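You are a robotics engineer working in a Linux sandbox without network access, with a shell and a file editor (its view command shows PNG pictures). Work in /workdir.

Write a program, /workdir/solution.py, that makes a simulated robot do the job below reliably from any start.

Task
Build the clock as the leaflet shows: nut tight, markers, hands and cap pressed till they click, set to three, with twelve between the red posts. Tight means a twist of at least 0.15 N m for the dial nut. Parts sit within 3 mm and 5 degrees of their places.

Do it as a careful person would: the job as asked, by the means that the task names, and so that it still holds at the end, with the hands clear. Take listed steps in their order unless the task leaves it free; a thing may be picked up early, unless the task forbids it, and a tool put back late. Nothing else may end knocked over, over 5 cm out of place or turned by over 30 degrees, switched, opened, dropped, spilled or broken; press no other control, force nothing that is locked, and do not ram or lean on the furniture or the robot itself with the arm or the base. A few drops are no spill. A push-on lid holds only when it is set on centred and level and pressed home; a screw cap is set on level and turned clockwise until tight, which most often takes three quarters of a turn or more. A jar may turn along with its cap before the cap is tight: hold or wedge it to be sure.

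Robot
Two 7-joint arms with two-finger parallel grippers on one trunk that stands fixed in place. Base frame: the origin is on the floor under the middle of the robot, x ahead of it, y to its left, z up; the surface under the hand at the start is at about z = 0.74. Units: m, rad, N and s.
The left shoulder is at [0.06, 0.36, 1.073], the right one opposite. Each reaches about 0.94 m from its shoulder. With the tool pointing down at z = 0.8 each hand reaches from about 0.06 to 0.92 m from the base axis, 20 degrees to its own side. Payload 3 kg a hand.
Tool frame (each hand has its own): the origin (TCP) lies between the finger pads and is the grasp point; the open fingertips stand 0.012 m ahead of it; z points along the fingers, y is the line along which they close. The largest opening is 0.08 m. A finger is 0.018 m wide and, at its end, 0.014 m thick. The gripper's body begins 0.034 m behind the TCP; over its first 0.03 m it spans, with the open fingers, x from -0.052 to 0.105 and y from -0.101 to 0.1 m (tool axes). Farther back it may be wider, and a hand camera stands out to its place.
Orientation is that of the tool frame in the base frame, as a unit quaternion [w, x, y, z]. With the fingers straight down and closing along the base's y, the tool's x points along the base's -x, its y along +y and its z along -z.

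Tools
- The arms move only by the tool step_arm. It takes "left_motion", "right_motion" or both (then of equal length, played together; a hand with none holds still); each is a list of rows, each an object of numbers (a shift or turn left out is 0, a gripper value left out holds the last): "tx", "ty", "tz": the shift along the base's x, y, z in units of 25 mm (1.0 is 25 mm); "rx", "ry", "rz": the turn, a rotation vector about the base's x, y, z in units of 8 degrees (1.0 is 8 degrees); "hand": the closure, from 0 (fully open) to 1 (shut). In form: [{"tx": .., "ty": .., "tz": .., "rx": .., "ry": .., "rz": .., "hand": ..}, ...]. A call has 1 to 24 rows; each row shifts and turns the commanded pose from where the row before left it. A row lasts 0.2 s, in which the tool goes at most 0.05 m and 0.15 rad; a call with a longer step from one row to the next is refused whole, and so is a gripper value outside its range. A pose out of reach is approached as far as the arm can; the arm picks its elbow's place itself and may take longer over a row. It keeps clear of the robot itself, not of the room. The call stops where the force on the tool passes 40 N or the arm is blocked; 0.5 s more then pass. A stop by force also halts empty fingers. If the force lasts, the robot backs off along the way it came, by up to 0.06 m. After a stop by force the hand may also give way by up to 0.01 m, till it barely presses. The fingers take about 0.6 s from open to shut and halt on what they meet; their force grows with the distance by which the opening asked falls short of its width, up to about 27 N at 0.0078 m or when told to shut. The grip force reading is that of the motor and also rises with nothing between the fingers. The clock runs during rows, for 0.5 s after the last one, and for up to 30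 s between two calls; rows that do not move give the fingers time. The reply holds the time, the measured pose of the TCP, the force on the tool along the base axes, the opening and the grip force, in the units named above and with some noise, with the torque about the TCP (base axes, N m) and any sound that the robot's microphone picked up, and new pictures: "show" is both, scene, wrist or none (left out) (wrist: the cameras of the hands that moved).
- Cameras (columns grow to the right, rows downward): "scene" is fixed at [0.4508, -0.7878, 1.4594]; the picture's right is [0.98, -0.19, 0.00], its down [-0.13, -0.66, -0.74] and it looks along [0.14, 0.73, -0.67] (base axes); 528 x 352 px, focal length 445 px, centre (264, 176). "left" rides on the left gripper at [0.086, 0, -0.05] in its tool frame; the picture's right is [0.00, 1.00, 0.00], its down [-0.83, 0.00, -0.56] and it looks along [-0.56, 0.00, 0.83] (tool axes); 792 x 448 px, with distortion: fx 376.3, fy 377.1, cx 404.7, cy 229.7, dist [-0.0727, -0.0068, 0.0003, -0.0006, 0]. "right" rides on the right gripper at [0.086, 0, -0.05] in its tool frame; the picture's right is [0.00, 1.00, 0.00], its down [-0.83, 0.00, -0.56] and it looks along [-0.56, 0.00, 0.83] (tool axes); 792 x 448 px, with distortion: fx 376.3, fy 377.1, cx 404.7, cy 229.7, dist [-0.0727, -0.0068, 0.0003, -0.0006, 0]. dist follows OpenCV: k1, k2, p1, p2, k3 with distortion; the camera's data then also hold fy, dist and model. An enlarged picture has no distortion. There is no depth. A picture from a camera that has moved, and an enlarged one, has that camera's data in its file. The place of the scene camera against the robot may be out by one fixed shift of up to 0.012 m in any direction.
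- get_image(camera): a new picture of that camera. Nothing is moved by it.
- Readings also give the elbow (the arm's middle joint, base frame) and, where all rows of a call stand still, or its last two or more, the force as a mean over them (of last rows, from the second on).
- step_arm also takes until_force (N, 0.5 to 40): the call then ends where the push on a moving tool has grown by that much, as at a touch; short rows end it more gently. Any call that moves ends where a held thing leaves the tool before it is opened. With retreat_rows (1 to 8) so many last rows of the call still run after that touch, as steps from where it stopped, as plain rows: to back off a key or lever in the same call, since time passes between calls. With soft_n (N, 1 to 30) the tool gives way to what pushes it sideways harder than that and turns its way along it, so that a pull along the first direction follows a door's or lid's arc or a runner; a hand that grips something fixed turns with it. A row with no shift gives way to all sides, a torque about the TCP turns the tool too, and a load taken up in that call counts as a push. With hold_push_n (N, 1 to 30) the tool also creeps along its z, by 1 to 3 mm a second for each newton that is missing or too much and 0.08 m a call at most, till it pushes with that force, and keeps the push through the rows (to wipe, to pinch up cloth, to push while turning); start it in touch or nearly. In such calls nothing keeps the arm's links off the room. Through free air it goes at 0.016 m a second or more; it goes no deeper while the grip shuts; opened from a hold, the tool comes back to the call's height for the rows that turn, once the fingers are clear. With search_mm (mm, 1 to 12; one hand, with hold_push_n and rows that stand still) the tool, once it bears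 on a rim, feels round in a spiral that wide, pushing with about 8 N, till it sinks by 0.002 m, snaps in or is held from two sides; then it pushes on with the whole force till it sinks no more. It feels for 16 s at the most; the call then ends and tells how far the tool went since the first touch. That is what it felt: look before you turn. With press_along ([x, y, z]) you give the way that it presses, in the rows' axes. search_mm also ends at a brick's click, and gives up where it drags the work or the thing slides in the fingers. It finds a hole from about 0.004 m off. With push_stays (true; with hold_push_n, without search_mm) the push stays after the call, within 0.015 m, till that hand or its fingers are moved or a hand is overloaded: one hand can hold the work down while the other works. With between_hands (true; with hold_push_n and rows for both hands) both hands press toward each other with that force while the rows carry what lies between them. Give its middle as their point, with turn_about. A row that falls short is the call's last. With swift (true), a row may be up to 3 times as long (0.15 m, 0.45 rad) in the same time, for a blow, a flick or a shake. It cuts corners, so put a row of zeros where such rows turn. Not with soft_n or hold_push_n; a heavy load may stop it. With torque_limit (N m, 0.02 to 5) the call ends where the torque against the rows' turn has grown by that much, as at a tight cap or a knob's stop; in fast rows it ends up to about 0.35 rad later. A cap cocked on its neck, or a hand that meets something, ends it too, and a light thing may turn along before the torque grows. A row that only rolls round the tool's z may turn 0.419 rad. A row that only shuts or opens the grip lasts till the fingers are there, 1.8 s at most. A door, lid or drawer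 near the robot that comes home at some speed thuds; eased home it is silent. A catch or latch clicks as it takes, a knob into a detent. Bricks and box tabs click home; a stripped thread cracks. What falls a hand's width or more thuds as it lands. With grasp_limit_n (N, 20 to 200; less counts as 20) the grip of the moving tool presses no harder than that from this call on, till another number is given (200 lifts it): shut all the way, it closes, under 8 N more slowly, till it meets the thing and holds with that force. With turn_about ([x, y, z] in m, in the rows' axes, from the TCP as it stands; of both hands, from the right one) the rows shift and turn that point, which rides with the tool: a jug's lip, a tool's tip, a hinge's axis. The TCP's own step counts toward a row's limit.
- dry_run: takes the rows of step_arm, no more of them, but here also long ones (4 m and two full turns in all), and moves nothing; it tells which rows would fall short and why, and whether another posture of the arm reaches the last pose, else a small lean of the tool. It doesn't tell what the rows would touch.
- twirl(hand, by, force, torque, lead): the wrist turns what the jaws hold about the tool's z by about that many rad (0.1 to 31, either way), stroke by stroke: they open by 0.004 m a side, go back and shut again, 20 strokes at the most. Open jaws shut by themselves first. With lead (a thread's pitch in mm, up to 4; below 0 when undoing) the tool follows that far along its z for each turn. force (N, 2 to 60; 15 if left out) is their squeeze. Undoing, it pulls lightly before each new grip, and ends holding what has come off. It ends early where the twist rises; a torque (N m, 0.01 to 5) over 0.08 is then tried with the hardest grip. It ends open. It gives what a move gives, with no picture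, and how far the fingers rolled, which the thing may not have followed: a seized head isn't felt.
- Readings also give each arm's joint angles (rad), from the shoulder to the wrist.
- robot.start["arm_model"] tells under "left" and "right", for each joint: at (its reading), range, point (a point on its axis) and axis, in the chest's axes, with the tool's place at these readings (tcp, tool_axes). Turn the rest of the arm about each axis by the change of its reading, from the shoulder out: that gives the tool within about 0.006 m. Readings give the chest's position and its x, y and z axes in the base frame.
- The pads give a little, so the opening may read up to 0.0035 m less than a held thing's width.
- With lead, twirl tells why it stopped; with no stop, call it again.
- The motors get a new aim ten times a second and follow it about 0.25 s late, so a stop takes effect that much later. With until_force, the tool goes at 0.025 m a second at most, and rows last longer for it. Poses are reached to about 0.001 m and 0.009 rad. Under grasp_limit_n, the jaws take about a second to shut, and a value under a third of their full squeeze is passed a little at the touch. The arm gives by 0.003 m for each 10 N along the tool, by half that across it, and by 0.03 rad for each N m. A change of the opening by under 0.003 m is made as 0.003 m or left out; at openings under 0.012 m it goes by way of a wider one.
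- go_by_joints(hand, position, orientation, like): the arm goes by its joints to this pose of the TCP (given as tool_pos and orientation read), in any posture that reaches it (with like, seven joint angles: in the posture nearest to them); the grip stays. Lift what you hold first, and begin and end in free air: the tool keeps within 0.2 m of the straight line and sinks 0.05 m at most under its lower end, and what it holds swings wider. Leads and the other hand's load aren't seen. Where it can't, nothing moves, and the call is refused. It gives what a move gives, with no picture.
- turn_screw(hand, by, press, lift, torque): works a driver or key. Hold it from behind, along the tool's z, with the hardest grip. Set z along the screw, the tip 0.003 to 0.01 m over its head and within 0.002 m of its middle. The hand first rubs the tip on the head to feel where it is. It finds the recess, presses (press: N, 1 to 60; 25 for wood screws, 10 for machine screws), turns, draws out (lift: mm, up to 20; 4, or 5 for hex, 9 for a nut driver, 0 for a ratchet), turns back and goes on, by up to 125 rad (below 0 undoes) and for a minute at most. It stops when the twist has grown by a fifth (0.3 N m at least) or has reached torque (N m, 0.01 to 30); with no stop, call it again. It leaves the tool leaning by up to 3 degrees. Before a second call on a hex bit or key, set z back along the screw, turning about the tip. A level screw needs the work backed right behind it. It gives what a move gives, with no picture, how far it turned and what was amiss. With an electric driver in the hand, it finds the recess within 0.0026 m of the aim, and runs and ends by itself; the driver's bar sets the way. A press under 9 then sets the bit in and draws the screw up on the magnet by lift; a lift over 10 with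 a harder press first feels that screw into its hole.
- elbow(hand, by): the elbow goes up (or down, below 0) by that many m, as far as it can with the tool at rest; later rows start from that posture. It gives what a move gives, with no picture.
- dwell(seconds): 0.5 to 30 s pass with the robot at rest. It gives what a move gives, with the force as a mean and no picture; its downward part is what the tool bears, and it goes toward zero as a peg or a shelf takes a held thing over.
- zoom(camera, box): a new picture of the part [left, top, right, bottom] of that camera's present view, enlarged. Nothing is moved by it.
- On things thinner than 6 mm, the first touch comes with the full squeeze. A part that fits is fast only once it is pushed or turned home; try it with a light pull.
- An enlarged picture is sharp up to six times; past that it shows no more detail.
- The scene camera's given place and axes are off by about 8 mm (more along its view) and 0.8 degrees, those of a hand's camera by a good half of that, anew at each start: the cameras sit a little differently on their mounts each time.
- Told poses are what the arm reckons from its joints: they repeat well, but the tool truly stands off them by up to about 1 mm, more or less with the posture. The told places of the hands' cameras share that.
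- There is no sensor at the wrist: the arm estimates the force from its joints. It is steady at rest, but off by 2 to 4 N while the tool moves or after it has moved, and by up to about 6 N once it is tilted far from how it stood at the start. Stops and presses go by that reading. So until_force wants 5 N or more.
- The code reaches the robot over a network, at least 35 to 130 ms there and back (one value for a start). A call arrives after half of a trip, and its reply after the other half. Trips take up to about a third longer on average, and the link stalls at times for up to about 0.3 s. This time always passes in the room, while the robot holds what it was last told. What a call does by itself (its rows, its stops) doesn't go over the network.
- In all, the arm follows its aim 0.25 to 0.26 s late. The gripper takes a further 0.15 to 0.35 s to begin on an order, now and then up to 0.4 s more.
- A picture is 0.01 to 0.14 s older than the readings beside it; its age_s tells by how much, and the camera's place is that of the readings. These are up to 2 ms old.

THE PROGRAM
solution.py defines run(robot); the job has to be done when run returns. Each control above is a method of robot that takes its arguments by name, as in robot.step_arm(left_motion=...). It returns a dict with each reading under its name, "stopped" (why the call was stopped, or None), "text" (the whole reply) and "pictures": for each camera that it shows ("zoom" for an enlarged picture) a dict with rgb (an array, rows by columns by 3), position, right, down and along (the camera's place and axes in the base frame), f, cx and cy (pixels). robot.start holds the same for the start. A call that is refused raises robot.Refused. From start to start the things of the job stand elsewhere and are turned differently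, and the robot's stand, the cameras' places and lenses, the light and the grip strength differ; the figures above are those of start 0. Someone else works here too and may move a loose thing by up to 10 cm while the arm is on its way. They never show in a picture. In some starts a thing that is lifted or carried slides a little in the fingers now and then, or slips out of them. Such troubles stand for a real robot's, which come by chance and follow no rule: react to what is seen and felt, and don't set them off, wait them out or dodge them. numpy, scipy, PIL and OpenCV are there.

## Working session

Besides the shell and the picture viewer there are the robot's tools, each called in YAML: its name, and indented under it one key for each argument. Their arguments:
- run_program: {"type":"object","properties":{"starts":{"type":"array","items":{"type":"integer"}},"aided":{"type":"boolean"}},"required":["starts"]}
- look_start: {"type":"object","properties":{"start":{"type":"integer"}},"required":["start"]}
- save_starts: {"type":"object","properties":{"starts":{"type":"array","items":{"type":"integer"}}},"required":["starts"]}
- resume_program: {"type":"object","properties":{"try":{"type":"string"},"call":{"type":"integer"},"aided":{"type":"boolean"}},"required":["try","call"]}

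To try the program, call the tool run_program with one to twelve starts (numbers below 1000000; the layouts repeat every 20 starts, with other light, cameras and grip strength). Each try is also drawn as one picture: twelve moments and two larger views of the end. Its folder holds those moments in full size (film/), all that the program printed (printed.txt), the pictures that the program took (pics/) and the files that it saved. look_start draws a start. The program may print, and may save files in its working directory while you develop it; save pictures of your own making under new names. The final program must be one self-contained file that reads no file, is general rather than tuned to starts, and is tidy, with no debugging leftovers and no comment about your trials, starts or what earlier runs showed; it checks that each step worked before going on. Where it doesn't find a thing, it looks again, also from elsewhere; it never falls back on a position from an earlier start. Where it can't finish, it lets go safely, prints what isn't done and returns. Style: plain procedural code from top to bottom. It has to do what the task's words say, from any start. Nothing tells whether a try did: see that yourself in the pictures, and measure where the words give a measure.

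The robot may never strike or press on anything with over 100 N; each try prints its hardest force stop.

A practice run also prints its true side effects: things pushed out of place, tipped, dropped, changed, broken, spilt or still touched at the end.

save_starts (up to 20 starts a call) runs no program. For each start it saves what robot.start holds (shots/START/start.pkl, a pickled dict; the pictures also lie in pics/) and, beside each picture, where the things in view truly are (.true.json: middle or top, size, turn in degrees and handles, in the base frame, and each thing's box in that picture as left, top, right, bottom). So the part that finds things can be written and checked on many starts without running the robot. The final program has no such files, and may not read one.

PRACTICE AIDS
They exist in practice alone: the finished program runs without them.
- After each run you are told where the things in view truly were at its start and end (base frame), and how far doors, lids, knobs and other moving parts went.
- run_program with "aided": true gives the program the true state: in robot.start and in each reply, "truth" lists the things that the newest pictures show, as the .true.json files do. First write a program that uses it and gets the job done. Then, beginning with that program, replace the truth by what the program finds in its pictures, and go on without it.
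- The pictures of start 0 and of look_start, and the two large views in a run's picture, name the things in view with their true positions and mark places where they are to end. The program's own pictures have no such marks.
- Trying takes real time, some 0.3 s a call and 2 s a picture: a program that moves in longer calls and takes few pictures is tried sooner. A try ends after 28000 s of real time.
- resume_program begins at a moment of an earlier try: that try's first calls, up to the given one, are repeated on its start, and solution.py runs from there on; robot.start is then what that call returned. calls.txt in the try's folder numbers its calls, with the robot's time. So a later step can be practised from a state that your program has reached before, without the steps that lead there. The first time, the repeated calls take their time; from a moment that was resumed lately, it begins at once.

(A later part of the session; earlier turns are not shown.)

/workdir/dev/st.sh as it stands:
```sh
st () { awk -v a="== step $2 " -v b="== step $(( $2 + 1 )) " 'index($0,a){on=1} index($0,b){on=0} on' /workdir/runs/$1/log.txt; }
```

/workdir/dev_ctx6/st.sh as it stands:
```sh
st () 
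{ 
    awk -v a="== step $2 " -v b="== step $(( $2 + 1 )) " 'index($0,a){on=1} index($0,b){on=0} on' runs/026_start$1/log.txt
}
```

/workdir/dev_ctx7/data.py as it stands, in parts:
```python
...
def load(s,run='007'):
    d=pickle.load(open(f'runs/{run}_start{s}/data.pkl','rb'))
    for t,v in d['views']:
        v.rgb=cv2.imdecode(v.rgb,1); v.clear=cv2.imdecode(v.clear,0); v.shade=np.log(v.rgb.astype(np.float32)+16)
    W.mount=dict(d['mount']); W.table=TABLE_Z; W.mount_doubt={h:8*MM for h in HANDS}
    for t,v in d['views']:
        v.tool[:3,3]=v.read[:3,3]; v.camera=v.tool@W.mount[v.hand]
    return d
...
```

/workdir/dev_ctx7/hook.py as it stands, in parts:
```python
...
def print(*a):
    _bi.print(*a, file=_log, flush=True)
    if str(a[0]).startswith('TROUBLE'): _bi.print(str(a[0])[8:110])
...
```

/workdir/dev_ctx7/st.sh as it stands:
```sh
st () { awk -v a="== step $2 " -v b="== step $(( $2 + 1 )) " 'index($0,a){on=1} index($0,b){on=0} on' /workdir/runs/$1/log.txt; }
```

```bash
cd /workdir && cat dev/p6b_mount.py; cat dev/hook.py
```

```text
# ---------------------------------------------------------------- keeping track of the clock, whose cradle is loose

def shaft_point(height):
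    return place(W.movement, [0, 0, height])


def hole_point(hour):
    return place(W.panel, hole_places()[hour])


def seat_point(name):
    """Where the middle of a part's foot belongs."""
    return hole_point(W.hour) if PARTS[name].pin else shaft_point(SEATS[name])


def hand_for(point, preferred="left"):
    if W.held is not None:
        return W.held.hand
    return preferred if spare_reach(preferred, pose_at(point + 14 * MM * UP)) > 15 * MM else other(preferred)


def follow_clock(pose, former):
    """Moves all that is known of the clock on the table as one of its parts was seen to have moved."""
    change = upright(np.r_[pose[:2, 3], 0], bearing(pose[:, 0])) @ inverse(upright(np.r_[former[:2, 3], 0], bearing(former[:, 0])))
    W.cradle, W.movement, W.panel = change @ W.cradle, change @ W.movement, change @ W.panel


def measure_dial(hand, point):
    """Measures the dial about a point, past what the hand may hold. Returns the picture."""
    view = close_view(hand, point, 85 * MM)
    if W.held is not None:
        hide_part(view, PARTS[W.held.name], view.tool @ W.held.pose, 3 * MM)
    pose = search([view], dial_outline, turned(W.panel, np.arange(-3, 4) * DEG), 8 * MM, 0.7 * MM)[0]
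    pose, seen = fit([view], dial_outline, pose, doubts(2 * MM, MM, DEG))
    print("   dial", (pose - W.panel)[:3, 3] * 1000, round(seen, 2))
    if seen < 0.5:
        raise Trouble("the panel is not where it was")
    follow_clock(pose, W.panel)
    W.panel = pose
    return view


def measure_shaft(views, outline):
    """Measures where the shaft stands. With the panel on, the dial has been measured first."""
    pose = search(views, outline, [W.movement], (1.6 if W.panel_seated else 5) * MM, 0.4 * MM)[0]
    pose, seen = fit(views, outline, pose, doubts(MM, 0.3 * MM), 0.6 * MM)
    print("   shaft", (pose - W.movement)[:3, 3] * 1000, round(seen, 2), round(likeness(views, outline, pose), 2))
    if seen > 0.45:
        follow_clock(pose, W.movement)
    elif not W.panel_seated:
        raise Trouble("the shaft is not where it was")


def part_at(hand, name):
    """Looks whether a part stands on its seat or a little above it. Returns the pose of its foot, or None."""
    part, highest = without_blade(PARTS[name]), (10 if name == "dial nut" else 5) * MM
    outline = partial(round_outline, part)
    for yaw in (0, -60 * DEG):
        travel(hand, pose_at(seat_point(name) + 62 * MM * UP, yaw))
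        if W.panel_seated:
            measure_dial(hand, seat_point(name))
        view = close_view(hand, [seat_point(name), seat_point(name) + 30 * MM * UP], part.radius + 10 * MM)
        if SEATS.get(name, 1) < SEATS["hour hand"]:
            measure_shaft([view], partial(shaft_outline, above=SEATS[name] + part.height + highest - 3 * MM))
        foot = seat_point(name)
        poses = [upright(foot + (part.height + up) * UP) for up in np.arange(-1.5 * MM, highest, 0.4 * MM)]
        pose = search([view], outline, poses, 1.2 * MM, 0.4 * MM, [heading(yaw + np.pi / 2), np.zeros(3)])[0]
        pose, seen = fit([view], outline, pose, doubts(0.3 * MM, MM), 0.7 * MM)
        print("   sits", (pose[:3, 3] - foot - part.height * UP) * 1000, round(seen, 2), round(likeness([view], outline, pose), 2))
        if seen > 0.45 and tint_fits(view, name, pose):
            return pose @ frame(-part.height * UP)
    return None


def already_there(hand, name):
    """Whether an earlier attempt has left the part in its place."""
    there = W.attempt > 0 and W.held is None and part_at(hand, name) is not None
    W.lost, W.clicked = (None, W.clicked) if there else (W.lost, False)
    return there


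def view_dial(hand, yaws):
    """Measures the dial from high up, at the handiest of these yaws. Returns the picture."""
    poses = [viewpoint(hand, W.panel[:3, 3], 0.25, yaw, 15 * DEG) for yaw in yaw_choices(hand, W.panel[:3, 3], yaws)]
    travel(hand, max(poses, key=lambda pose: min(spare_reach(hand, pose), 10 * MM) - cramped(hand, pose)))
    set_jaws(hand, FULL_OPENING)
    return measure_dial(hand, W.panel[:3, 3])


def pointing_to(hour):
    return bearing(W.cradle[:, 0]) - hour * np.pi / 6


def blade_error(view, name):
    """The angle by which one of the clock's hands, which may droop, has to turn to point to its hour."""
    part, pointing = PARTS[name], pointing_to(HOURS[name])
    outline = partial(blade_outline, part)
    levels = turned(upright(seat_point(name) + part.height * UP, pointing), np.arange(-60, 61) * DEG)
    poses = [tipped(pose, droop * DEG * pose[:3, 1], -part.height / 2 * UP) for pose in levels for droop in (0, 3, 6, 9)]
    pose = search([view], outline, poses, 0, 0.6 * MM)[0]
    pose, seen = fit([view], outline, pose, doubts(0.3 * MM, MM, 3 * DEG, 2 * DEG))
    print("   blade", round(wrap(bearing(pose[:, 0]) - pointing) / DEG, 1), "droop", round(-np.arcsin(pose[2, 0]) / DEG, 1), round(seen, 2), round(likeness([view], outline, pose), 2))
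    if seen < 0.4:
        raise Trouble(f"the {name} is not to be seen on the shaft")
    return wrap(pointing - bearing(pose[:, 0]))


# ---------------------------------------------------------------- putting parts on the shaft

def blade_yaw(pointing):
    """The tool's yaw over the clock at which the held hand points this way."""
    hand = W.held.hand
    yaw = pointing - bearing((TOOL_DOWN @ W.held.pose[:3, :3])[:, 0])
    choices = [wrap(yaw) + turns * 2 * np.pi for turns in (-1, 0, 1)]
    return max(choices, key=lambda choice: spare_roll(hand, pose_at(W.movement[:3, 3], choice)))


def over_shaft(pointing=None):
    """Brings the held part just over the shaft's tip, measuring both. Returns the tool pose that has it on its seat."""
    hand, name, views = W.held.hand, W.held.name, []
    part, yaw = PARTS[name], 0.0 if pointing is None else blade_yaw(pointing)
    aside = max((yaw - 50 * DEG, yaw + 50 * DEG), key=lambda look: spare_roll(hand, pose_at(W.movement[:3, 3], look)))
    for look in (aside, yaw):
        beside = 13 * MM * bool(len(part.blade)) * heading(look + np.pi / 2)
        (move if views else travel)(hand, tool_with(shaft_point(SHAFT[-1][1]) + 12 * MM * UP + beside, look))
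        if W.panel_seated and not views:
            measure_dial(hand, W.panel[:3, 3])
        tip = place(tool_now(hand) @ W.held.pose, [part_size(part), 0, -part.height])
        views.append(close_view(hand, [shaft_point(SEATS[name] - 8 * MM), held_point(), tip], part.radius + 7 * MM))
        measure_held(views[-1])
    measure_shaft(views, partial(stack_outline, name))
    yaw = 0.0 if pointing is None else blade_yaw(pointing)
    move(hand, tool_with(shaft_point(SHAFT[-1][1] + 2.5 * MM), yaw), 0.05)
    return tool_with(seat_point(name), yaw)


def slide_on(hand, goal, slack, caught=0.0):
    """Lowers the held part to within some slack of its seat, feeling for the opening if it bears on a rim.
    Otherwise it is lifted off again, unless it is low enough to have been caught."""
    def within(height):
        print("   down", (pose_now(hand) - goal)[:3] * 1000)
        return W.clicked or pose_now(hand)[2] < goal[2] + height

    touch_down(hand, goal[2] - 2.5 * MM, step=1.5 * MM)
    if within(slack):
        return
    push(hand, 8, search_mm=2.5)
    if not within(min(slack, 4 * MM)):
        touch_down(hand, goal[2] - 2.5 * MM, step=1.5 * MM)
    if within(max(slack, caught)):
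        return
    rise(hand)
    W.held.spoiled = W.attempt % 2 == 1
    raise Trouble(f"the {W.held.name} does not go on")


def press_with_fingers(hand, name, force):
    """Presses on a part's top with the fingertips, which stand to both sides of the shaft if it goes through."""
    part = PARTS[name]
    pose = pose_at(seat_point(name) + (part.height + FINGERTIP) * UP)
    set_jaws(hand, 6 * MM if len(part.blade) else 3 * part.bore)
    travel(hand, raised(pose, 20 * MM))
    touch_down(hand, pose[2] - 3 * MM, step=1.2 * MM)
    push(hand, force)
    print("   top press", (pose_now(hand) - pose)[:3] * 1000, W.clicked)
    lift(hand, 30 * MM)


def fit_washer(name):
    hand = hand_for(shaft_point(SHAFT[-1][1]))
    if not already_there(hand, name):
        fetch(name, hand)
        slide_on(hand, over_shaft(), SHAFT[0][1] - SEATS[name] - 3 * MM)
        let_go()
    for _ in range(2):
        pose = part_at(hand, name)
        if pose is not None and pose[2, 3] < seat_point(name)[2] + 2.5 * MM:
            return
        press_with_fingers(hand, name, 6)
    W.lost = seat_point(name)
    raise Trouble(f"the {name} does not lie flat in its place")


def nut_is_tight(hand):
    """Whether a short further turn meets a twist well over the one asked for."""
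    width = 2 * PARTS["dial nut"].radius
    if spare_roll(hand, W.aim[hand] - np.r_[0, 0, 0, 30 * DEG, 0, 0]) < 0:
        move(hand, W.aim[hand] + np.r_[0, 0, 0, 45 * DEG, 0, 0])
    gripped, start = grip(hand, width), W.aim[hand].copy()
    stopped = play({hand: [start - np.r_[0, 0, 0, angle, 0, 0] for angle in np.arange(3, 16, 3) * DEG]}, torque_limit=NUT_TWIST)
    print("   twist", round((pose_now(hand) - start)[3] / DEG, 1), bool(stopped))
    return gripped and stopped is not None and "torque" in stopped


def twirl(hand, angle, lead):
    """Turns the nut clockwise stroke by stroke. Returns whether the twist has risen."""
    stopped = note(W.robot.twirl(hand=hand, by=angle, force=15, torque=NUT_TWIST, lead=lead / MM))["stopped"]
    follow_wrist(hand)
    return "twist" in (stopped or "")


def tighten_nut():
    """Starts the nut on its thread and runs it down, taking it afresh where it stands after every few turns."""
    hand, name = hand_for(shaft_point(SHAFT[-1][1])), "dial nut"
    part, tight = PARTS[name], False
    if not already_there(hand, name):
        fetch(name, hand)
        slide_on(hand, over_shaft(), 8.2 * MM, 13 * MM)
        W.held = None
        twirl(hand, 12, NUT_PITCH)
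        lift(hand, 30 * MM)
    for _ in range(7):
        pose = part_at(hand, name)
        if pose is None:
            W.lost = seat_point(name)
            raise Trouble("the dial nut is not on the bush")
        left = max(pose[2, 3] - seat_point(name)[2], 0.0)
        if tight and left < 2.5 * MM:
            return
        set_jaws(hand, 2 * part.radius + 10 * MM)
        move(hand, grip_pose(part, upright(seat_point(name) + (part.height + left / 2) * UP), W.aim[hand][3]), 0.05)
        tight = twirl(hand, 31, NUT_PITCH / 2) and nut_is_tight(hand)
        set_jaws(hand, 2 * part.radius + 10 * MM)
        lift(hand, 30 * MM)
    raise Trouble("the dial nut does not come tight")


def turn_hand(hand, name, angle):
    """Turns a hand by its hub while it is still loose on the shaft."""
    part, seat = PARTS[name], seat_point(name)
    yaws = yaw_choices(hand, seat, pointing_to(HOURS[name]) - angle + np.array([0, np.pi]))
    yaw = next((yaw for yaw in yaws if spare_roll(hand, pose_at(seat, yaw + angle)) > 3 * DEG), yaws[0])
    goal = grip_pose(part, upright(seat + (part.height + MM) * UP), yaw)
    set_jaws(hand, 2 * part.radius + 8 * MM)
    travel(hand, raised(goal, 30 * MM))
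    touch_down(hand, goal[2], step=3 * MM)
    set_jaws(hand, 0)
    play(lines({hand: W.aim[hand] + np.r_[0, 0, 0, angle, 0, 0]}, 0.03), torque_limit=0.25)
    set_jaws(hand, 2 * part.radius + 8 * MM)
    lift(hand, 30 * MM)


def fit_hand(name, preferred):
    """A hand may turn in the jaws and is fast once it has clicked, so it is pressed home only when it is seen to point right.
    The look goes along its blade, which droops while it is loose."""
    hand, hour = hand_for(shaft_point(SHAFT[-1][1]), preferred), HOURS[name]
    if not already_there(hand, name):
        fetch(name, hand, pointing_to(hour))
        slide_on(hand, over_shaft(pointing_to(hour)), 3 * MM)
        let_go()
    for _ in range(6):
        if W.clicked:
            return
        error = blade_error(view_dial(hand, pointing_to(hour) + np.array([0, np.pi])), name)
        if abs(error) > (1.5 + W.attempt / 2) * DEG:
            turn_hand(hand, name, error)
        else:
            press_with_fingers(hand, name, 30)
    if not W.clicked:
        raise Trouble(f"the {name} does not click home at {hour}")


def click_home(hand, name):
    """Presses the held part home, and then with the fingertips if it has not clicked."""
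    if W.held is not None:
        push(hand, 20)
        print("   pushed", W.clicked)
        let_go()
    for force in (28, 30, 30):
        if W.clicked:
            return
        if part_at(hand, name) is None:
            W.lost = seat_point(name)
            raise Trouble(f"the {name} is not in its place")
        press_with_fingers(hand, name, force)
    if not W.clicked:
        raise Trouble(f"the {name} does not click")


def fit_cap():
    hand, name = hand_for(shaft_point(SHAFT[-1][1])), "cap"
    if not already_there(hand, name):
        fetch(name, hand)
        slide_on(hand, over_shaft(), 2.2 * MM)
    click_home(hand, name)


# ---------------------------------------------------------------- the markers

def over_hole(hour):
    """Brings the held marker just over its hole, measuring both. Returns the tool pose that has it on its seat."""
    hand, part = W.held.hand, PARTS[W.held.name]
    travel(hand, tool_with(hole_point(hour) + 60 * MM * UP, 0.0))
    measure_dial(hand, hole_point(hour))
    move(hand, tool_with(hole_point(hour) + (part.pin + 10 * MM) * UP, 0.0))
    view = close_view(hand, [hole_point(hour), held_point()], 14 * MM)
    measure_held(view)
    outline = partial(hole_outline, hole_kind(hour))
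    hole = search([view], outline, [upright(hole_point(hour))], 2 * MM, 0.3 * MM)[0]
    hole, seen = fit([view], outline, hole, doubts(MM, 0.3 * MM), 0.6 * MM)
    print("   hole", hour, (hole[:3, 3] - hole_point(hour)) * 1000, round(seen, 2))
    middle = (hole[:3, 3] + hole_point(hour)) / 2 if seen > 0.45 else hole_point(hour)
    move(hand, tool_with(middle + (part.pin + 2 * MM) * UP, 0.0), 0.03)
    return tool_with(middle, 0.0)


def set_marker(name):
    """Sets a marker into one of the empty holes of its size, the farthest first: those may need the right hand."""
    if W.attempt == 0:
        empty = [hour for hour in range(12) if hole_kind(hour) == name and hour not in W.filled]
        W.hour = max(empty, key=lambda hour: apart(hole_point(hour), shoulder("left")))
    hand = hand_for(hole_point(W.hour))
    if not already_there(hand, name):
        fetch(name, hand)
        slide_on(hand, over_hole(W.hour), 2.3 * MM)
    click_home(hand, name)
    W.filled.add(W.hour)


# ================= DEV HOOK =================
import pickle as _pk, os as _os, time as _time, traceback as _tb, builtins as _bi, re as _re
_log = open('log.txt', 'w')
np.set_printoptions(suppress=True, precision=2, linewidth=200)
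def print(*a):
    _bi.print(*a, file=_log, flush=True)
    if str(a[0]).startswith('TROUBLE'): _bi.print(str(a[0])[8:110])
class _Rob:
    def __init__(s, r): s.r = r; s.n = 0; s.ey = 0; s.h = 'left'; s.start = r.start; s.Refused = r.Refused
    def __getattr__(s, name):
        f = getattr(s.r, name)
        def g(**k):
            s.n += 1
            rep = f(**k)
            if 'truth' in rep: s.truth = rep['truth']
            if name != 'zoom':
                h = k.get('hand') or ('left' if 'left_motion' in k else 'right' if 'right_motion' in k else getattr(s, 'h', 'left')); s.h = h
                opts = {a: b for a, b in k.items() if not a.endswith('_motion')}
                s.ey = max(s.ey, rep['left_elbow'][1]); opts = {a: b for a, b in opts.items() if a not in ('hand', 'position', 'orientation', 'like')}
                if name == 'go_by_joints': opts = np.array(rep[h + '_joint angles'])
                rows = k.get(h + '_motion', [])
                extra = _re.sub(r'stops so far: \d+, the hardest at \d+ N', '', ' '.join(l for l in rep['text'].split('\n') if not _re.match(r'(left_|right_|time|chest|\w+ joints allow)', l)))
                hs = HANDS if 'left_motion' in k and 'right_motion' in k or name == 'dwell' and getattr(W, 'two', 0) else [h]
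                if name != 'dwell' or VERBOSE: print(f"  #{s.n} t{rep['time']:.0f} {name} {len(rows)}{rows[0] if len(rows)==1 and 'hand' in rows[0] else ''} {opts if len(opts) else ''}", *[f"{h[0]} {np.array(rep[h+'_tool_pos'])*1000} F{np.round(rep[h+'_contact_force'],0)} w{rep[h+'_grip_width']*1000:.1f}" for h in hs], extra[:400])
            return rep
        return g
_fit, _cv, _wv, _pics = fit, close_view, wide_view, []
def _flush():
    while _pics:
        n, v = _pics.pop(0)
        im = np.clip(np.exp(v.shade) - 16, 0, 255).astype('u1')[..., ::-1].copy()
        im[v.clear == 0] = im[v.clear == 0] * 0.75 + 20
        for k, (o, p, seen) in enumerate(list(v.marks.values())[-14:]):
            for q in traced(v, o, p)[1]:
                if np.abs(q).max() < 5000: cv2.circle(im, (int(q[0] * 16), int(q[1] * 16)), 20, (255, 255, 0) if seen > .6 else (0, 0, 255), -1, cv2.LINE_AA, 4)
            if k < 4: cv2.putText(im, f'{seen:.2f}', (5, 60 + 25 * k), 0, .8, (0, 255, 255), 2)
        cv2.putText(im, f'#{n}', (5, 28), 0, 1, (0, 255, 0), 2)
        cv2.imwrite(f'v{n:04d}.jpg', im)
        if KEEP:
            u = SimpleNamespace(**vars(v)); u.rgb = cv2.imencode('.png', np.clip(np.exp(v.shade) - 15.5, 0, 255).astype('u1'))[1]; u.clear = cv2.imencode('.png', v.clear)[1]
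            u.fields = {}; u.marks = {k: m[1:] for k, m in v.marks.items()}; del u.shade; _pk.dump(u, open(f'v{n:04d}.pkl', 'wb'))
def fit(views, outline, pose, doubt, reach=MM, in_view=0.5):
    p, seen = _fit(views, outline, pose, doubt, reach, in_view)
    for v in views:
        if hasattr(v, 'marks'): v.marks[(getattr(getattr(outline, 'func', outline), '__name__', '').replace('case', 'movement'), *np.round(p[:2, 3] * 40))] = (outline, p, seen)
    return p, seen
def _keep(v):
    if len(_pics) > 6: keep = _pics[-5:]; del _pics[-5:]; _flush(); _pics.extend(keep)
    v.marks = {}; _pics.append((W.robot.n, v)); return v
def close_view(*a, **k): return _keep(_cv(*a, **k))
def wide_view(*a, **k): return _keep(_wv(*a, **k))
def _save(i):
    d = {k: v for k, v in vars(W).items() if k != 'robot'}
    d['examined'] = None
    d['views'] = [SimpleNamespace(**{**vars(v), 'fields': {}, 'marks': {}, 'shade': v.shade.astype('f2')}) for v in W.views[-6:]]
    _pk.dump((W.robot.n, d), open(f'ck{i}.pkl', 'wb'))
def run(robot):
    rob = _Rob(robot); first = 0; t0 = _time.time()
    if RESUME:
        first = RESUME[1]; rob.n, d = _pk.load(open(f'/workdir/runs/{RESUME[0]}/ck{first}.pkl', 'rb')); vars(W).update(d); W.robot = rob; W.examined = None; W.failed_grips = []
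        for v in W.views: v.shade = v.shade.astype('f4')
    else:
        begin(rob)
    try:
        for i, (name, step) in list(enumerate(STEPS))[first:LAST]:
            if not W.settled: rest()
            _save(i); print(f'== step {i} {name} call {rob.n} real {_time.time()-t0:.0f} elbow y {rob.ey:.2f}'); rob.ey = 0
            if not persist(name, step): _bi.print('GAVE UP', name); break
        if LAST is None: stand_back()
        rest(); _save(i + 1); print(f'== step {i+1} end call {rob.n}')
    except Exception:
        print(_tb.format_exc()[-900:]); _bi.print('FAILED')
    _flush()
```

```bash
cd /workdir && . dev/st.sh; st 047_start89 4 | cut -c1-210 | head -120
```

```text
== step 4 panel call 127 real 130 elbow y 0.36
  #128 t170 step_arm 1  l [ 653.2 -118.2  879.9] F[-0.  2.  0.] w35.1 
  #129 t171 step_arm 6  l [ 646.2 -107.7  901.1] F[ 1. -0. -0.] w35.1 
  #132 t173 step_arm 1  l [ 642.7 -124.   900.4] F[-1. -0.  1.] w35.1 
  #133 t176 go_by_joints 0 [0.69 0.86 0.   1.2  0.   1.08 1.48] l [ 643.7 -124.7  901. ] F[-1.  0.  1.] w35.1 
   shaft [-0.59  0.16 -0.  ] 0.81 0.73
  #136 t181 step_arm 15  l [ 498.9  351.  1200.4] F[ 0.  0. -0.] w35.1 
  #137 t184 go_by_joints 0 [ 0.02 -0.38  0.    2.13  0.    1.39  0.02] l [ 500.2  350.4 1199.8] F[-0. -1.  0.] w35.1 
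  #138 t186 step_arm 9  r [ 677.7 -417.8  955. ] F[-1.  2. -0.] w16.5 
   panel [ 688.51 -419.97  795.35] [ 0.11  0.05 -4.85] 1.0
  #141 t189 step_arm 1{'hand': 0.7}  r [ 677.6 -417.4  954.5] F[-2.  2. -1.] w24.4 
  #142 t190 step_arm 2  r [ 687.8 -420.1  880.5] F[-2.  1.  2.] w24.4 
  #143 t191 step_arm 2  r [ 688.8 -419.5  814.9] F[0. 1. 1.] w24.4 
  #144 t194 step_arm 14 {'until_force': 8} r [ 689.2 -419.7  807.2] F[-1. -1.  2.] w24.4 stopped in row 12 (right hand): the force on the tool changed by as much as was asked; the commanded pose now lies on the
  #145 t195 step_arm 5 {'hold_push_n': 10, 'press_along': [0, 0, -1]} r [ 689.4 -419.7  807.2] F[-1.  0.  8.] w24.4 
  #146 t198 step_arm 14 {'hold_push_n': 10} r [ 655.6 -379.3  807.1] F[ 2. -4.  8.] w24.4 
  #147 t200 step_arm 3  r [ 653.1 -377.2  841.2] F[-1. -1. -1.] w24.4 
  #148 t200 step_arm 1  r [ 653.9 -378.5  880.1] F[-0.  1.  0.] w24.4 
  #149 t201 step_arm 2  r [ 640.7 -376.6  955.9] F[ 0.  2. -1.] w24.4 
   panel [ 661.75 -389.32  796.62] [-1.37  0.26 -2.31] 0.22
  #152 t204 step_arm 2  r [ 677.6 -416.4  955. ] F[-2.  1. -0.] w24.4 
   panel [ 684.36 -415.46  795.24] [ 0.15  0.03 -4.82] 1.0
  #155 t206 step_arm 1{'hand': 0.7}  r [ 678.  -416.5  954.7] F[-1.  1. -1.] w24.4 
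  #156 t207 step_arm 2  r [ 684.9 -415.2  880.9] F[-1.  1.  1.] w24.4 
  #157 t208 step_arm 2  r [ 684.1 -414.9  815.6] F[-1.  0.  2.] w24.4 
  #158 t211 step_arm 15 {'until_force': 8} r [ 683.7 -415.3  807.2] F[-1.  1.  3.] w24.4 stopped in row 14 (right hand): the force on the tool changed by as much as was asked; the commanded pose now lies on the
  #159 t213 step_arm 5 {'hold_push_n': 10, 'press_along': [0, 0, -1]} r [ 684.4 -415.3  807.1] F[-4.  1. 11.] w24.4 
  #160 t216 step_arm 13 {'hold_push_n': 10} r [ 655.6 -378.5  807.2] F[ 4. -4. 10.] w24.4 
  #161 t217 step_arm 3  r [ 652.2 -377.3  840.5] F[ 1. -0. -1.] w24.4 
  #162 t218 step_arm 1  r [ 653.5 -377.6  880.4] F[-1.  0.  1.] w24.4 
  #163 t219 step_arm 2  r [ 640.8 -378.   955.5] F[-0. -0.  0.] w24.4 
   panel [ 660.01 -387.15  797.36] [-0.39  1.81 -2.86] 0.22
  #166 t221 step_arm 2  r [ 678.  -417.4  954.9] F[-1.  3. -0.] w24.4 
   panel [ 681.9  -412.54  795.27] [ 0.15  0.04 -4.56] 1.0
   spare [(np.float64(-0.02), 38), (np.float64(0.175), 109)]
  #169 t224 step_arm 1{'hand': 1.0}  l [ 499.9  350.1 1199.7] F[0. 1. 0.] w0.0 
  #170 t225 step_arm 1{'hand': 0.0}  r [ 677.9 -417.3  954.9] F[-1.  3.  0.] w79.5 
  #171 t226 step_arm 4  r [ 662.3 -517.9  894.4] F[-2.  1.  0.] w79.5 
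  #172 t229 go_by_joints 0 [-0.41  0.46  0.13  1.91  0.15  0.81 -1.9 ] r [ 662.6 -518.8  894.6] F[-1.  1.  2.] w79.5 
  #173 t233 step_arm 16  l [ 568.5 -176.5  894.1] F[0. 2. 3.] w0.0 
  #174 t238 go_by_joints 0 [ 0.82  0.65 -0.01  1.73 -0.11  0.39 -2.91] l [ 569.2 -176.3  895.1] F[0. 2. 0.] w0.0 
  #175 t240 step_arm 4  l [ 646.8 -292.   894.1] F[-1.  1.  0.] w0.0 left hand out of reach, approached as far as the arm can: row 4 (row 4: the arm is stretched; short by 0.005 m and 0.0 rad)
  #176 t241 step_arm 4  l [ 645.3 -290.9  855.2] F[-0.  1.  1.] w0.0 r [ 662.6 -518.1  834.5] F[-2.  1.  3.] w79.5 left hand out of reach, approached as far as the arm can: row 3 (row 3: the arm is stretched; s
  #177 t243 step_arm 6  l [ 644.3 -280.9  855.2] F[-1.  1.  0.] w0.0 r [ 662.6 -528.3  834.4] F[-1.  2.  0.] w79.5 
  #178 t244 step_arm 4  l [ 645.  -280.8  909. ] F[0. 0. 0.] w0.0 r [ 663.3 -528.6  909.6] F[-2.  1. -1.] w79.5 
TROUBLE panel: the left hand fell short of its goal
  #180 t247 step_arm 9  r [ 360.1 -439.5 1049.1] F[ 0. -1. -0.] w79.5 
  #181 t250 go_by_joints 0 [-0.26 -0.76 -0.    2.81 -0.01  1.09 -0.26] r [ 359.9 -440.1 1050.2] F[-3.  0. -0.] w79.5 
  #182 t252 step_arm 6  l [ 630.4 -115.1  951.3] F[-2.  0. -1.] w0.0 
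  #183 t258 go_by_joints 0 [0.61 0.96 0.08 0.88 0.09 1.52 0.65] l [ 630.6 -114.8  951. ] F[0. 1. 0.] w0.0 
   cradle [ 652.42 -118.59  740.5 ] -172.4 0.92
  #186 t261 step_arm 8  l [ 645.  -108.2  901.7] F[-1.  2. -0.] w0.0 
  #189 t263 step_arm 1  l [ 642.1 -126.2  901.1] F[-0.  1.  1.] w0.0 
  #190 t266 go_by_joints 0 [ 0.71  0.86 -0.02  1.2   0.02  1.08  1.48] l [ 642.1 -126.2  901.5] F[-0.  2.  1.] w0.0 
   shaft [ 0.6   0.76 -0.1 ] 0.78 0.73
  #193 t271 step_arm 15  l [ 499.6  350.1 1199.5] F[0. 0. 1.] w0.0 
  #194 t274 go_by_joints 0 [ 0.03 -0.38 -0.    2.14 -0.    1.38  0.02] l [ 499.8  349.8 1200.1] F[-1.  2.  0.] w0.0 
  #195 t276 step_arm 6  r [ 509.5 -300.9 1080.3] F[-2.  1. -2.] w79.5 
  #201 t280 step_arm 6  r [ 671.5 -409.8  955.4] F[-1.  1. -2.] w79.5 
   panel [ 681.7  -412.4   795.44] [ 0.13  0.03 -4.55] 1.0
  #204 t284 step_arm 1{'hand': 0.7}  r [ 671.4 -410.2  954.3] F[-1.  1. -1.] w24.4 
  #205 t285 step_arm 2  r [ 681.7 -412.1  880.9] F[-1. -1.  1.] w24.4 
  #206 t286 step_arm 2  r [ 682.8 -412.8  815.1] F[-1.  2.  0.] w24.4 
  #207 t289 step_arm 14 {'until_force': 8} r [ 682.1 -412.9  807.1] F[-2.  1.  2.] w24.4 stopped in row 13 (right hand): the force on the tool changed by as much as was asked; the commanded pose now lies on the
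  #208 t290 step_arm 5 {'hold_push_n': 10, 'press_along': [0, 0, -1]} r [ 682.5 -412.9  807.1] F[-5.  1. 10.] w24.4 
  #209 t293 step_arm 12 {'hold_push_n': 10} r [ 655.7 -379.8  807.1] F[ 2. -3. 12.] w24.4 
  #210 t294 step_arm 3  r [ 653.1 -378.8  841.4] F[-1.  0. -0.] w24.4 
  #211 t295 step_arm 1  r [ 653.3 -379.2  879.7] F[-0.  1. -2.] w24.4 
  #212 t296 step_arm 2  r [ 641.7 -378.2  955.9] F[-0.  2. -0.] w24.4 
   panel [ 657.24 -384.24  796.85] [-0.26  1.56 -2.87] 0.23
  #215 t299 step_arm 2  r [ 671.3 -410.   955.3] F[-2.  2. -1.] w24.4 
   panel [ 678.7  -409.41  795.38] [ 0.14  0.05 -4.6 ] 1.0
  #218 t301 step_arm 1{'hand': 0.7}  r [ 671.3 -409.8  955.3] F[-2.  2. -1.] w24.4 
  #219 t302 step_arm 2  r [ 678.5 -408.6  880.9] F[-2.  1.  0.] w24.4 
  #220 t303 step_arm 2  r [ 678.7 -409.2  815.8] F[-2.  1.  1.] w24.4 
  #221 t306 step_arm 15 {'until_force': 8} r [ 679.3 -409.3  807.1] F[-1.  0.  2.] w24.4 stopped in row 14 (right hand): the force on the tool changed by as much as was asked; the commanded pose now lies on the
  #222 t308 step_arm 5 {'hold_push_n': 10, 'press_along': [0, 0, -1]} r [ 679.6 -409.3  807.1] F[-3. -0. 11.] w24.4 
  #223 t311 step_arm 11 {'hold_push_n': 10} r [ 655.  -379.9  807. ] F[ 2. -5. 11.] w24.4 
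  #224 t312 step_arm 3  r [ 652.1 -378.7  840.4] F[-1. -1. -2.] w24.4 
  #225 t313 step_arm 1  r [ 652.4 -378.2  880.9] F[-1.  0. -0.] w24.4 
  #226 t314 step_arm 2  r [ 641.8 -378.5  955.4] F[-1. -1. -0.] w24.4 
   panel [ 669.05 -370.41  794.41] [ 0.11  0.28 -4.03] 0.15
  #229 t316 step_arm 2  r [ 670.9 -409.6  954.2] F[-1.  1.  0.] w24.4 
   panel [ 676.16 -406.56  795.25] [ 0.15  0.05 -4.11] 1.0
   spare [(np.float64(-0.012), 38), (np.float64(0.181), 109)]
  #232 t318 step_arm 1{'hand': 1.0}  l [ 499.7  349.8 1200.1] F[-1. -0.  1.] w0.0 
  #233 t320 step_arm 1{'hand': 0.0}  r [ 671.2 -409.7  954.5] F[-2. -2. -1.] w79.8 
  #234 t322 step_arm 4  r [ 657.9 -511.6  894.8] F[-1. -1.  0.] w79.8 
  #235 t326 go_by_joints 0 [-0.43  0.45  0.16  1.93  0.14  0.81 -1.89] r [ 657.6 -512.8  894.5] F[-1.  1.  0.] w79.8 
  #236 t330 step_arm 16  l [ 562.8 -169.2  894.7] F[ 1. -0.  2.] w0.0 
  #237 t336 go_by_joints 0 [ 0.82  0.63 -0.01  1.77 -0.11  0.37 -2.92] l [ 563.4 -170.8  894.9] F[1. 1. 0.] w0.0 
  #238 t338 step_arm 4  l [ 642.3 -290.4  894.3] F[-1.  0.  0.] w0.0 
  #239 t340 step_arm 4  l [ 641.9 -288.7  815.8] F[0. 1. 1.] w0.0 r [ 657.5 -512.2  814.9] F[-1.  2.  1.] w79.8 
   carried [ 676.21 -406.29  796.67] [0.05 0.27 1.42] [-0.03 -0.2  -4.55] 0.84
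  #242 t344 step_arm 11 {'until_force': 8} l [ 640.1 -286.8  796. ] F[ 0.  0. -0.] w0.0 
  #243 t347 step_arm 11 {'until_force': 8} r [ 657.5 -512.3  795. ] F[-1. -0.  2.] w79.8 
  #245 t348 step_arm 2  l [ 640.3 -286.7  795.9] F[-0.  1.  1.] w0.0 r [ 657.5 -508.9  794.7] F[-1. -1.  1.] w79.8 left hand out of reach, approached as far as the arm can: row 1 (row 1: the arm is stretched; s
  #247 t350 step_arm 1  l [ 640.2 -286.8  796. ] F[1. 0. 1.] w0.0 r [ 657.4 -509.   794.6] F[-1. -1.  1.] w79.8 
  #249 t352 step_arm 1  l [ 639.7 -287.8  796.1] F[0. 1. 1.] w0.0 r [ 657.2 -507.6  794.9] F[-2. -0. -0.] w79.8 
  #251 t354 step_arm 1  l [ 638.2 -287.1  796.1] F[0. 0. 1.] w0.0 r [ 657.6 -506.7  795. ] F[-2. -1. -0.] w79.8 
  #253 t356 step_arm 1  l [ 638.3 -287.6  796.4] F[-0.  1.  1.] w0.0 r [ 656.7 -506.3  794.9] F[-1. -1. -1.] w79.8 
  #255 t358 step_arm 1  l [ 638.4 -288.   796.4] F[-0.  1.  1.] w0.0 r [ 657.  -505.5  794.9] F[-1. -2. -0.] w79.8 
  #257 t360 step_arm 1  l [ 638.1 -288.8  796.6] F[0. 2. 1.] w0.0 r [ 656.6 -504.   795. ] F[-1. -2. -1.] w79.8 
  #259 t362 step_arm 1  l [ 638.3 -288.7  796.7] F[1. 1. 1.] w0.0 r [ 656.8 -503.3  795.1] F[-1. -3. -1.] w79.8 
  #261 t364 step_arm 1  l [ 637.6 -289.2  796.4] F[0. 0. 1.] w0.0 r [ 656.  -502.8  794.8] F[ 0. -2. -1.] w79.8 
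  #263 t366 step_arm 1  l [ 637.7 -289.2  796.5] F[0. 0. 0.] w0.0 r [ 656.6 -502.   795. ] F[ 0. -2. -1.] w79.8 
  #265 t368 step_arm 1  l [ 637.7 -289.2  796.4] F[0. 0. 0.] w0.0 r [ 655.9 -500.8  794.8] F[-0. -2. -1.] w79.8 
  #267 t370 step_arm 1  l [ 637.1 -289.8  797. ] F[1. 0. 2.] w0.0 r [ 656.  -500.9  794.9] F[ 0. -1. -1.] w79.8 
  #269 t372 step_arm 1  l [ 637.1 -289.7  796.8] F[1. 1. 2.] w0.0 r [ 656.4 -500.3  794.9] F[-0. -2. -1.] w79.8 
  #271 t373 step_arm 1  l [ 637.1 -289.7  796.8] F[1. 3. 2.] w0.0 r [ 656.1 -499.7  795.1] F[ 0. -4. -0.] w80.0 
  #273 t375 step_arm 1  l [ 637.  -289.6  796.7] F[0. 4. 2.] w0.0 r [ 656.1 -499.4  795.4] F[ 0. -6. -0.] w80.0 
  #275 t377 step_arm 1  l [ 637.  -289.8  796.9] F[1. 5. 3.] w0.0 r [ 656.1 -499.3  795. ] F[ 0. -6.  0.] w79.8 
  #277 t379 step_arm 1  l [ 636.9 -289.7  796.6] F[-0.  6.  3.] w0.0 r [ 655.6 -498.9  795.5] F[ 0. -8.  0.] w80.0 
  #278 t380 step_arm 5  l [ 636.7 -282.6  797.9] F[1. 1. 1.] w0.0 r [ 655.7 -506.3  794.7] F[-0.  1. -0.] w79.8 
  #279 t382 step_arm 6  l [ 636.4 -282.7  909.7] F[0. 1. 0.] w0.0 r [ 655.6 -506.1  910.2] F[-1.  1. -0.] w79.8 
TROUBLE panel: the hands do not close on the panel
  #281 t386 step_arm 9  r [ 360.4 -439.3 1050.1] F[ 1. -0.  2.] w79.8 
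  #282 t389 go_by_joints 0 [-0.26 -0.75 -0.01  2.8  -0.01  1.1  -0.26] r [ 360.1 -440.4 1050.2] F[-1.  1.  1.] w79.8 
  #283 t391 step_arm 6  l [ 630.7 -114.7  951.4] F[0. 1. 1.] w0.0 
  #284 t396 go_by_joints 0 [0.64 0.95 0.03 0.88 0.14 1.52 0.64] l [ 630.3 -115.6  951.1] F[-1.  0. -1.] w0.0 
```

```bash
cd /workdir && ls shots | head -30; python3 - <<'E'
import json,glob
for s in (3,8,9):
    f=glob.glob(f'shots/{s}/pics/*scene*.true.json')
    d=json.load(open(f[0]))
    things=d if isinstance(d,list) else d.get('things',d)
    for t in things:
        n=t.get('name')
        if any(k in n for k in ('block','panel','cradle','leaflet','stand','riser')): print(s,{k:v for k,v in t.items() if k not in('box','handles')})
E
grep -l "hold_push_n': 10" runs/04[0-7]*/log.txt; for f in $(grep -l "hold_push_n': 10" runs/04[0-7]*/log.txt); do echo $f; grep -n "spare\|squeeze\|hold_push_n': 10}" $f | cut -c1-100 | awk '{printf "%s ", ($2=="spare"? "spare" $3 : ($2=="squeeze"?"SQ":"drag"))} END{print ""}'; done
```

```text
0
1
10
11
12
13
14
15
16
17
18
19
2
3
4
5
6
7
8
9
3 {'name': 'clock cradle', 'centre': [0.636, -0.062, 0.772], 'size': [0.206, 0.206, 0.063], 'yaw': 4.0, 'tilt': 0, 'foot_top_z': [0.74, 0.803]}
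3 {'name': 'poured panel', 'centre': [0.739, -0.351, 0.792], 'size': [0.18, 0.18, 0.006], 'yaw': -95.0, 'tilt': 0, 'foot_top_z': [0.789, 0.795]}
8 {'name': 'clock cradle', 'centre': [0.593, -0.129, 0.772], 'size': [0.206, 0.206, 0.063], 'yaw': -72.0, 'tilt': 0, 'foot_top_z': [0.74, 0.803]}
8 {'name': 'poured panel', 'centre': [0.695, -0.4, 0.792], 'size': [0.18, 0.18, 0.006], 'yaw': -83.0, 'tilt': 0, 'foot_top_z': [0.789, 0.795]}
9 {'name': 'clock cradle', 'centre': [0.652, -0.119, 0.772], 'size': [0.206, 0.206, 0.063], 'yaw': 98.0, 'tilt': 0, 'foot_top_z': [0.74, 0.803]}
9 {'name': 'poured panel', 'centre': [0.689, -0.42, 0.792], 'size': [0.18, 0.18, 0.006], 'yaw': -95.0, 'tilt': 0, 'foot_top_z': [0.789, 0.795]}
runs/040_start55/log.txt
runs/047_start80/log.txt
runs/047_start83/log.txt
runs/047_start88/log.txt
runs/047_start89/log.txt
runs/047_start91/log.txt
runs/040_start55/log.txt
drag spare[(np.float64(0.017), SQ 
runs/047_start80/log.txt
drag drag spare[(np.float64(0.019), SQ 
runs/047_start83/log.txt
drag drag spare[(np.float64(-0.009), drag drag spare[(np.float64(0.009), SQ 
runs/047_start88/log.txt
drag drag spare[(np.float64(-0.004), drag drag spare[(np.float64(0.011), SQ 
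runs/047_start89/log.txt
drag drag spare[(np.float64(-0.02), drag drag spare[(np.float64(-0.012), drag drag spare[(np.float64(0.002), SQ 
runs/047_start91/log.txt
drag spare[(np.float64(0.017), SQ 
```

```bash
cd /workdir && ls runs/047_start89 | grep -v "^v\|^ck" ; ls runs/047_start89/film
```

```text
calls.txt
film
film.png
log.txt
pics
printed.txt
solution.py
00_0s.png
01_50s.png
02_87s.png
03_143s.png
04_201s.png
05_312s.png
06_432s.png
07_658s.png
08_836s.png
09_1029s.png
10_1202s.png
11_1408s.png
```

```bash
cd /workdir && python3 - <<'E'
import cv2,numpy as np
a=cv2.imread('runs/047_start89/film/00_0s.png');b=cv2.imread('runs/047_start89/film/08_836s.png')
print(a.shape)
cv2.imwrite('tmp/a.png',np.hstack([a,b]))
E
```

```text
(400, 640, 3)
```

View /workdir/tmp/a.png

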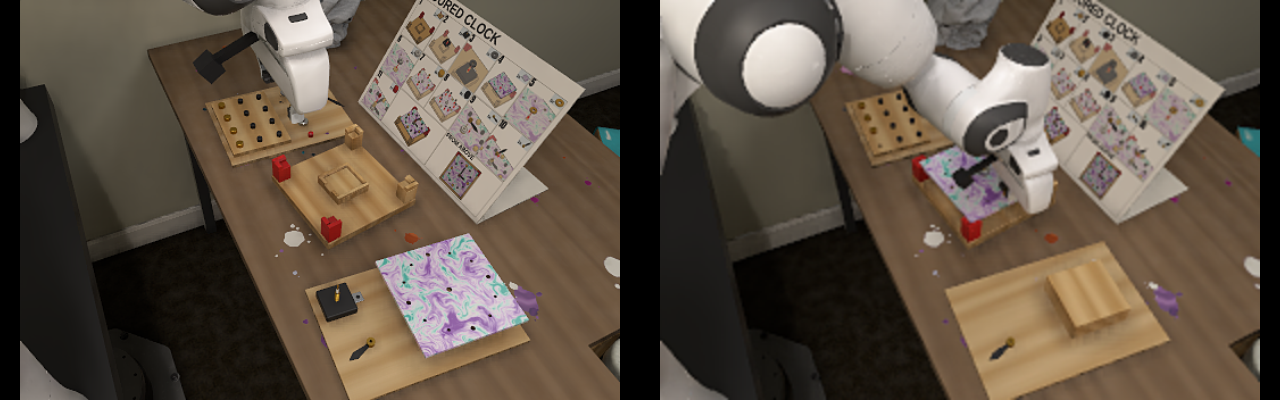

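```bash
cd /workdir && grep -B12 -A3 "TROUBLE" runs/047_start94/log.txt | cut -c1-260; echo ======; grep -B7 -A2 "TROUBLE" runs/047_start86/log.txt | cut -c1-330; echo ======; grep -B8 -A8 "TROUBLE" runs/047_start92/log.txt | cut -c1-260
```

```text
   carried [ 586.28 -215.96  855.59] [-0.79  0.46  0.45] [0.3  0.06 1.45] 0.71
   stayed [ 0. -1.  0.] 0.61 [-1.  0.  0.] 0.6
  #197 t263 step_arm 15  l [554.5  56.9 854.7] F[-2. 11.  0.] w0.0 r [ 584.5 -146.4  852.4] F[  2. -12.  -2.] w79.9 
   carried [593.34 -46.88 854.57] [ 0.76 -0.37 -0.57] [0.6  0.29 1.04] 0.72
  #200 t266 step_arm 5  l [553.6  57.7 842.2] F[-0. 12. -0.] w0.0 r [ 584.1 -145.6  842.4] F[ -1. -11.  -0.] w79.9 
   carried [592.51 -46.15 843.5 ] [-0.08  0.36  0.36] [-0.08 -0.03  1.21] 0.7
  #203 t270 step_arm 9  l [554.1  57.2 818.1] F[-0. 12.  1.] w0.0 r [ 584. -146.  818.] F[ -1. -10.   2.] w79.9 
   carried [592.81 -46.72 819.45] [ 0.22 -0.21  0.51] [ 0.08 -0.25  1.12] 0.71
  #206 t272 step_arm 3  l [554.   57.7 811.9] F[-0. 11.  0.] w0.0 r [ 582.8 -145.1  812.4] F[ -1. -10.   2.] w79.9 
   carried [592.8  -45.65 814.94] [0.22 0.86 1.  ] [ 0.49 -2.12  1.91] 0.4
  #209 t275 step_arm 6  l [552.1  62.5 813.7] F[-2. -2.  0.] w0.0 r [ 584.  -149.1  812.8] F[-1.  2.  0.] w79.9 
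  #210 t277 step_arm 5  l [551.7  62.8 908.9] F[-1. -1.  1.] w0.0 r [ 583.5 -149.5  910.2] F[-3.  2.  2.] w79.9 
TROUBLE panel: the panel is not between the hands
  #212 t280 step_arm 10  r [ 360.3 -440.4 1049.6] F[-1.  1.  3.] w79.9 
  #213 t282 go_by_joints 0 [-0.25 -0.75 -0.01  2.8  -0.01  1.09 -0.26] r [ 360.2 -440.3 1049.8] F[-1.  2.  2.] w79.9 
  #214 t285 step_arm 6  l [573.9 -49.1 954.5] F[-1. -2. -1.] w0.0 
======
  #39 t45 step_arm 2  l [393.1 138.6 960. ] F[-1.  1. -0.] w80.0 
  #40 t48 go_by_joints 0 [ 0.63 -0.25 -0.1   2.66  0.26  0.78  1.22] l [393.5 137.6 960.3] F[-2.  1.  1.] w80.0 
  #41 t49 step_arm 2  l [392.9 137.7 904.6] F[-1.  0.  0.] w80.0 
  #44 t52 step_arm 3  l [315.1 174.9 929.1] F[0. 0. 0.] w80.0 
  #45 t53 step_arm 1  l [315.3 174.9 959.7] F[-1.  1. -0.] w80.0 
  #46 t54 go_by_joints 0 [ 0.6  -0.64  0.05  3.03 -0.02  0.62  0.31] l [315.  174.7 959.7] F[-1.  1.  1.] w80.0 
  #47 t56 step_arm 1  l [315.3 175.5 951. ] F[-3.  1.  1.] w80.0 the left forearm leant on something, up to 103 N stops so far: 1 stopped in row 1 (left hand): the arm was blocked (forearm on something outside); the commanded pose is now the measured one
TROUBLE calibrating the left camera: a move was stopped: stopped in row 1 (left hand): the arm was blocked (forearm on something outside); the commanded pose is now the measured one
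  #49 t58 step_arm 7  l [ 529.6  170.4 1019.8] F[-2.  1.  2.] w80.0 the left forearm leant on something, up to 9 N stops so far: 1
  #50 t59 step_arm 1  l [ 529.6  170.2 1019.9] F[-2.  1.  1.] w80.0 stops so far: 1
--
  #698 t1011 step_arm 1  r [ 355.7 -399.4  880.2] F[-1. -1. -3.] w23.8 stops so far: 1
  #699 t1013 step_arm 3  r [ 356.7 -405.3  879.7] F[-1. -0. -1.] w23.8 stops so far: 1
  #700 t1016 go_by_joints 0 [-0.02 -0.34 -0.17  3.03 -0.14  0.45  0.19] r [ 357.5 -405.5  879.9] F[-1.  0. -2.] w23.8 stops so far: 1
  #701 t1016 step_arm 1  r [ 357.5 -405.5  879.9] F[-1.  0. -2.] w23.8 stops so far: 1
  #702 t1022 step_arm 23 {'until_force': 6.0} r [ 357.6 -405.8  787.7] F[-0.  0. -1.] w23.8 stops so far: 1
  #703 t1025 step_arm 13 {'until_force': 6.0} r [ 357.7 -405.5  763.1] F[-2.  1. -1.] w23.8 stops so far: 1
  #704 t1026 step_arm 1{'hand': 1.0}  r [ 357.6 -405.6  763.4] F[-2.  0. -0.] w0.0 stops so far: 1
TROUBLE hour hand: the hour hand could not be gripped
  #706 t1028 step_arm 1{'hand': 0.9}  r [ 357.6 -405.6  763.4] F[-2.  0. -0.] w8.0 stops so far: 1
  #707 t1029 step_arm 3  r [ 357.4 -405.7  880. ] F[-2. -0. -3.] w8.0 stops so far: 1
======
  #60 t83 step_arm 1  r [ 572.9 -112.4  952.1] F[1. 0. 1.] w80.0 
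   cradle [ 591.85 -118.06  739.72] -83.8 0.96
  #63 t88 step_arm 11  r [ 424.  -486.7  883.8] F[1. 1. 1.] w80.0 
  #66 t91 step_arm 2  r [ 418.  -508.   883.7] F[2. 0. 1.] w80.0 
  #67 t94 go_by_joints 0 [-0.33 -0.09 -0.05  2.74 -0.17  0.53 -1.02] r [ 417.8 -508.5  883.7] F[1. 0. 2.] w80.0 
   movement [ 428.17 -507.25  739.13] [-0.11 -0.17 -0.95] 0.82
  #70 t98 step_arm 1{'hand': 0.675}  r [ 417.9 -508.5  883.6] F[ 1. -0.  2.] w26.1 
  #71 t99 step_arm 2  r [ 427.6 -506.6  819.1] F[ 1. -0.  2.] w26.1 
TROUBLE movement: the movement could not be gripped
  #75 t103 step_arm 1{'hand': 0.57375}  r [ 427.7 -506.9  818.9] F[ 0. -0.  1.] w34.3 
  #76 t104 step_arm 2  r [ 427.6 -507.4  879.2] F[ 1. -0.  0.] w34.3 
  #77 t106 step_arm 5  r [ 360.3 -439.2 1050.2] F[ 0. -1.  0.] w34.3 
  #78 t108 go_by_joints 0 [-0.26 -0.76 -0.01  2.81 -0.    1.09 -0.25] r [ 360.4 -440.2 1050.1] F[ 1. -1.  1.] w34.3 
  #79 t111 step_arm 14  l [ 575.8 -113.4  956.2] F[-0. -0.  2.] w80.0 
  #80 t112 step_arm 1  l [ 575.6 -113.3  959.8] F[1. 0. 0.] w80.0 
  #81 t113 go_by_joints 0 [0.62 0.72 0.11 1.27 0.1  1.36 0.69] l [ 577. -113.  960.] F[0. 0. 2.] w80.0 
  #82 t114 step_arm 1  l [ 576.3 -113.7  956.4] F[-0. -0.  2.] w80.0 
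```

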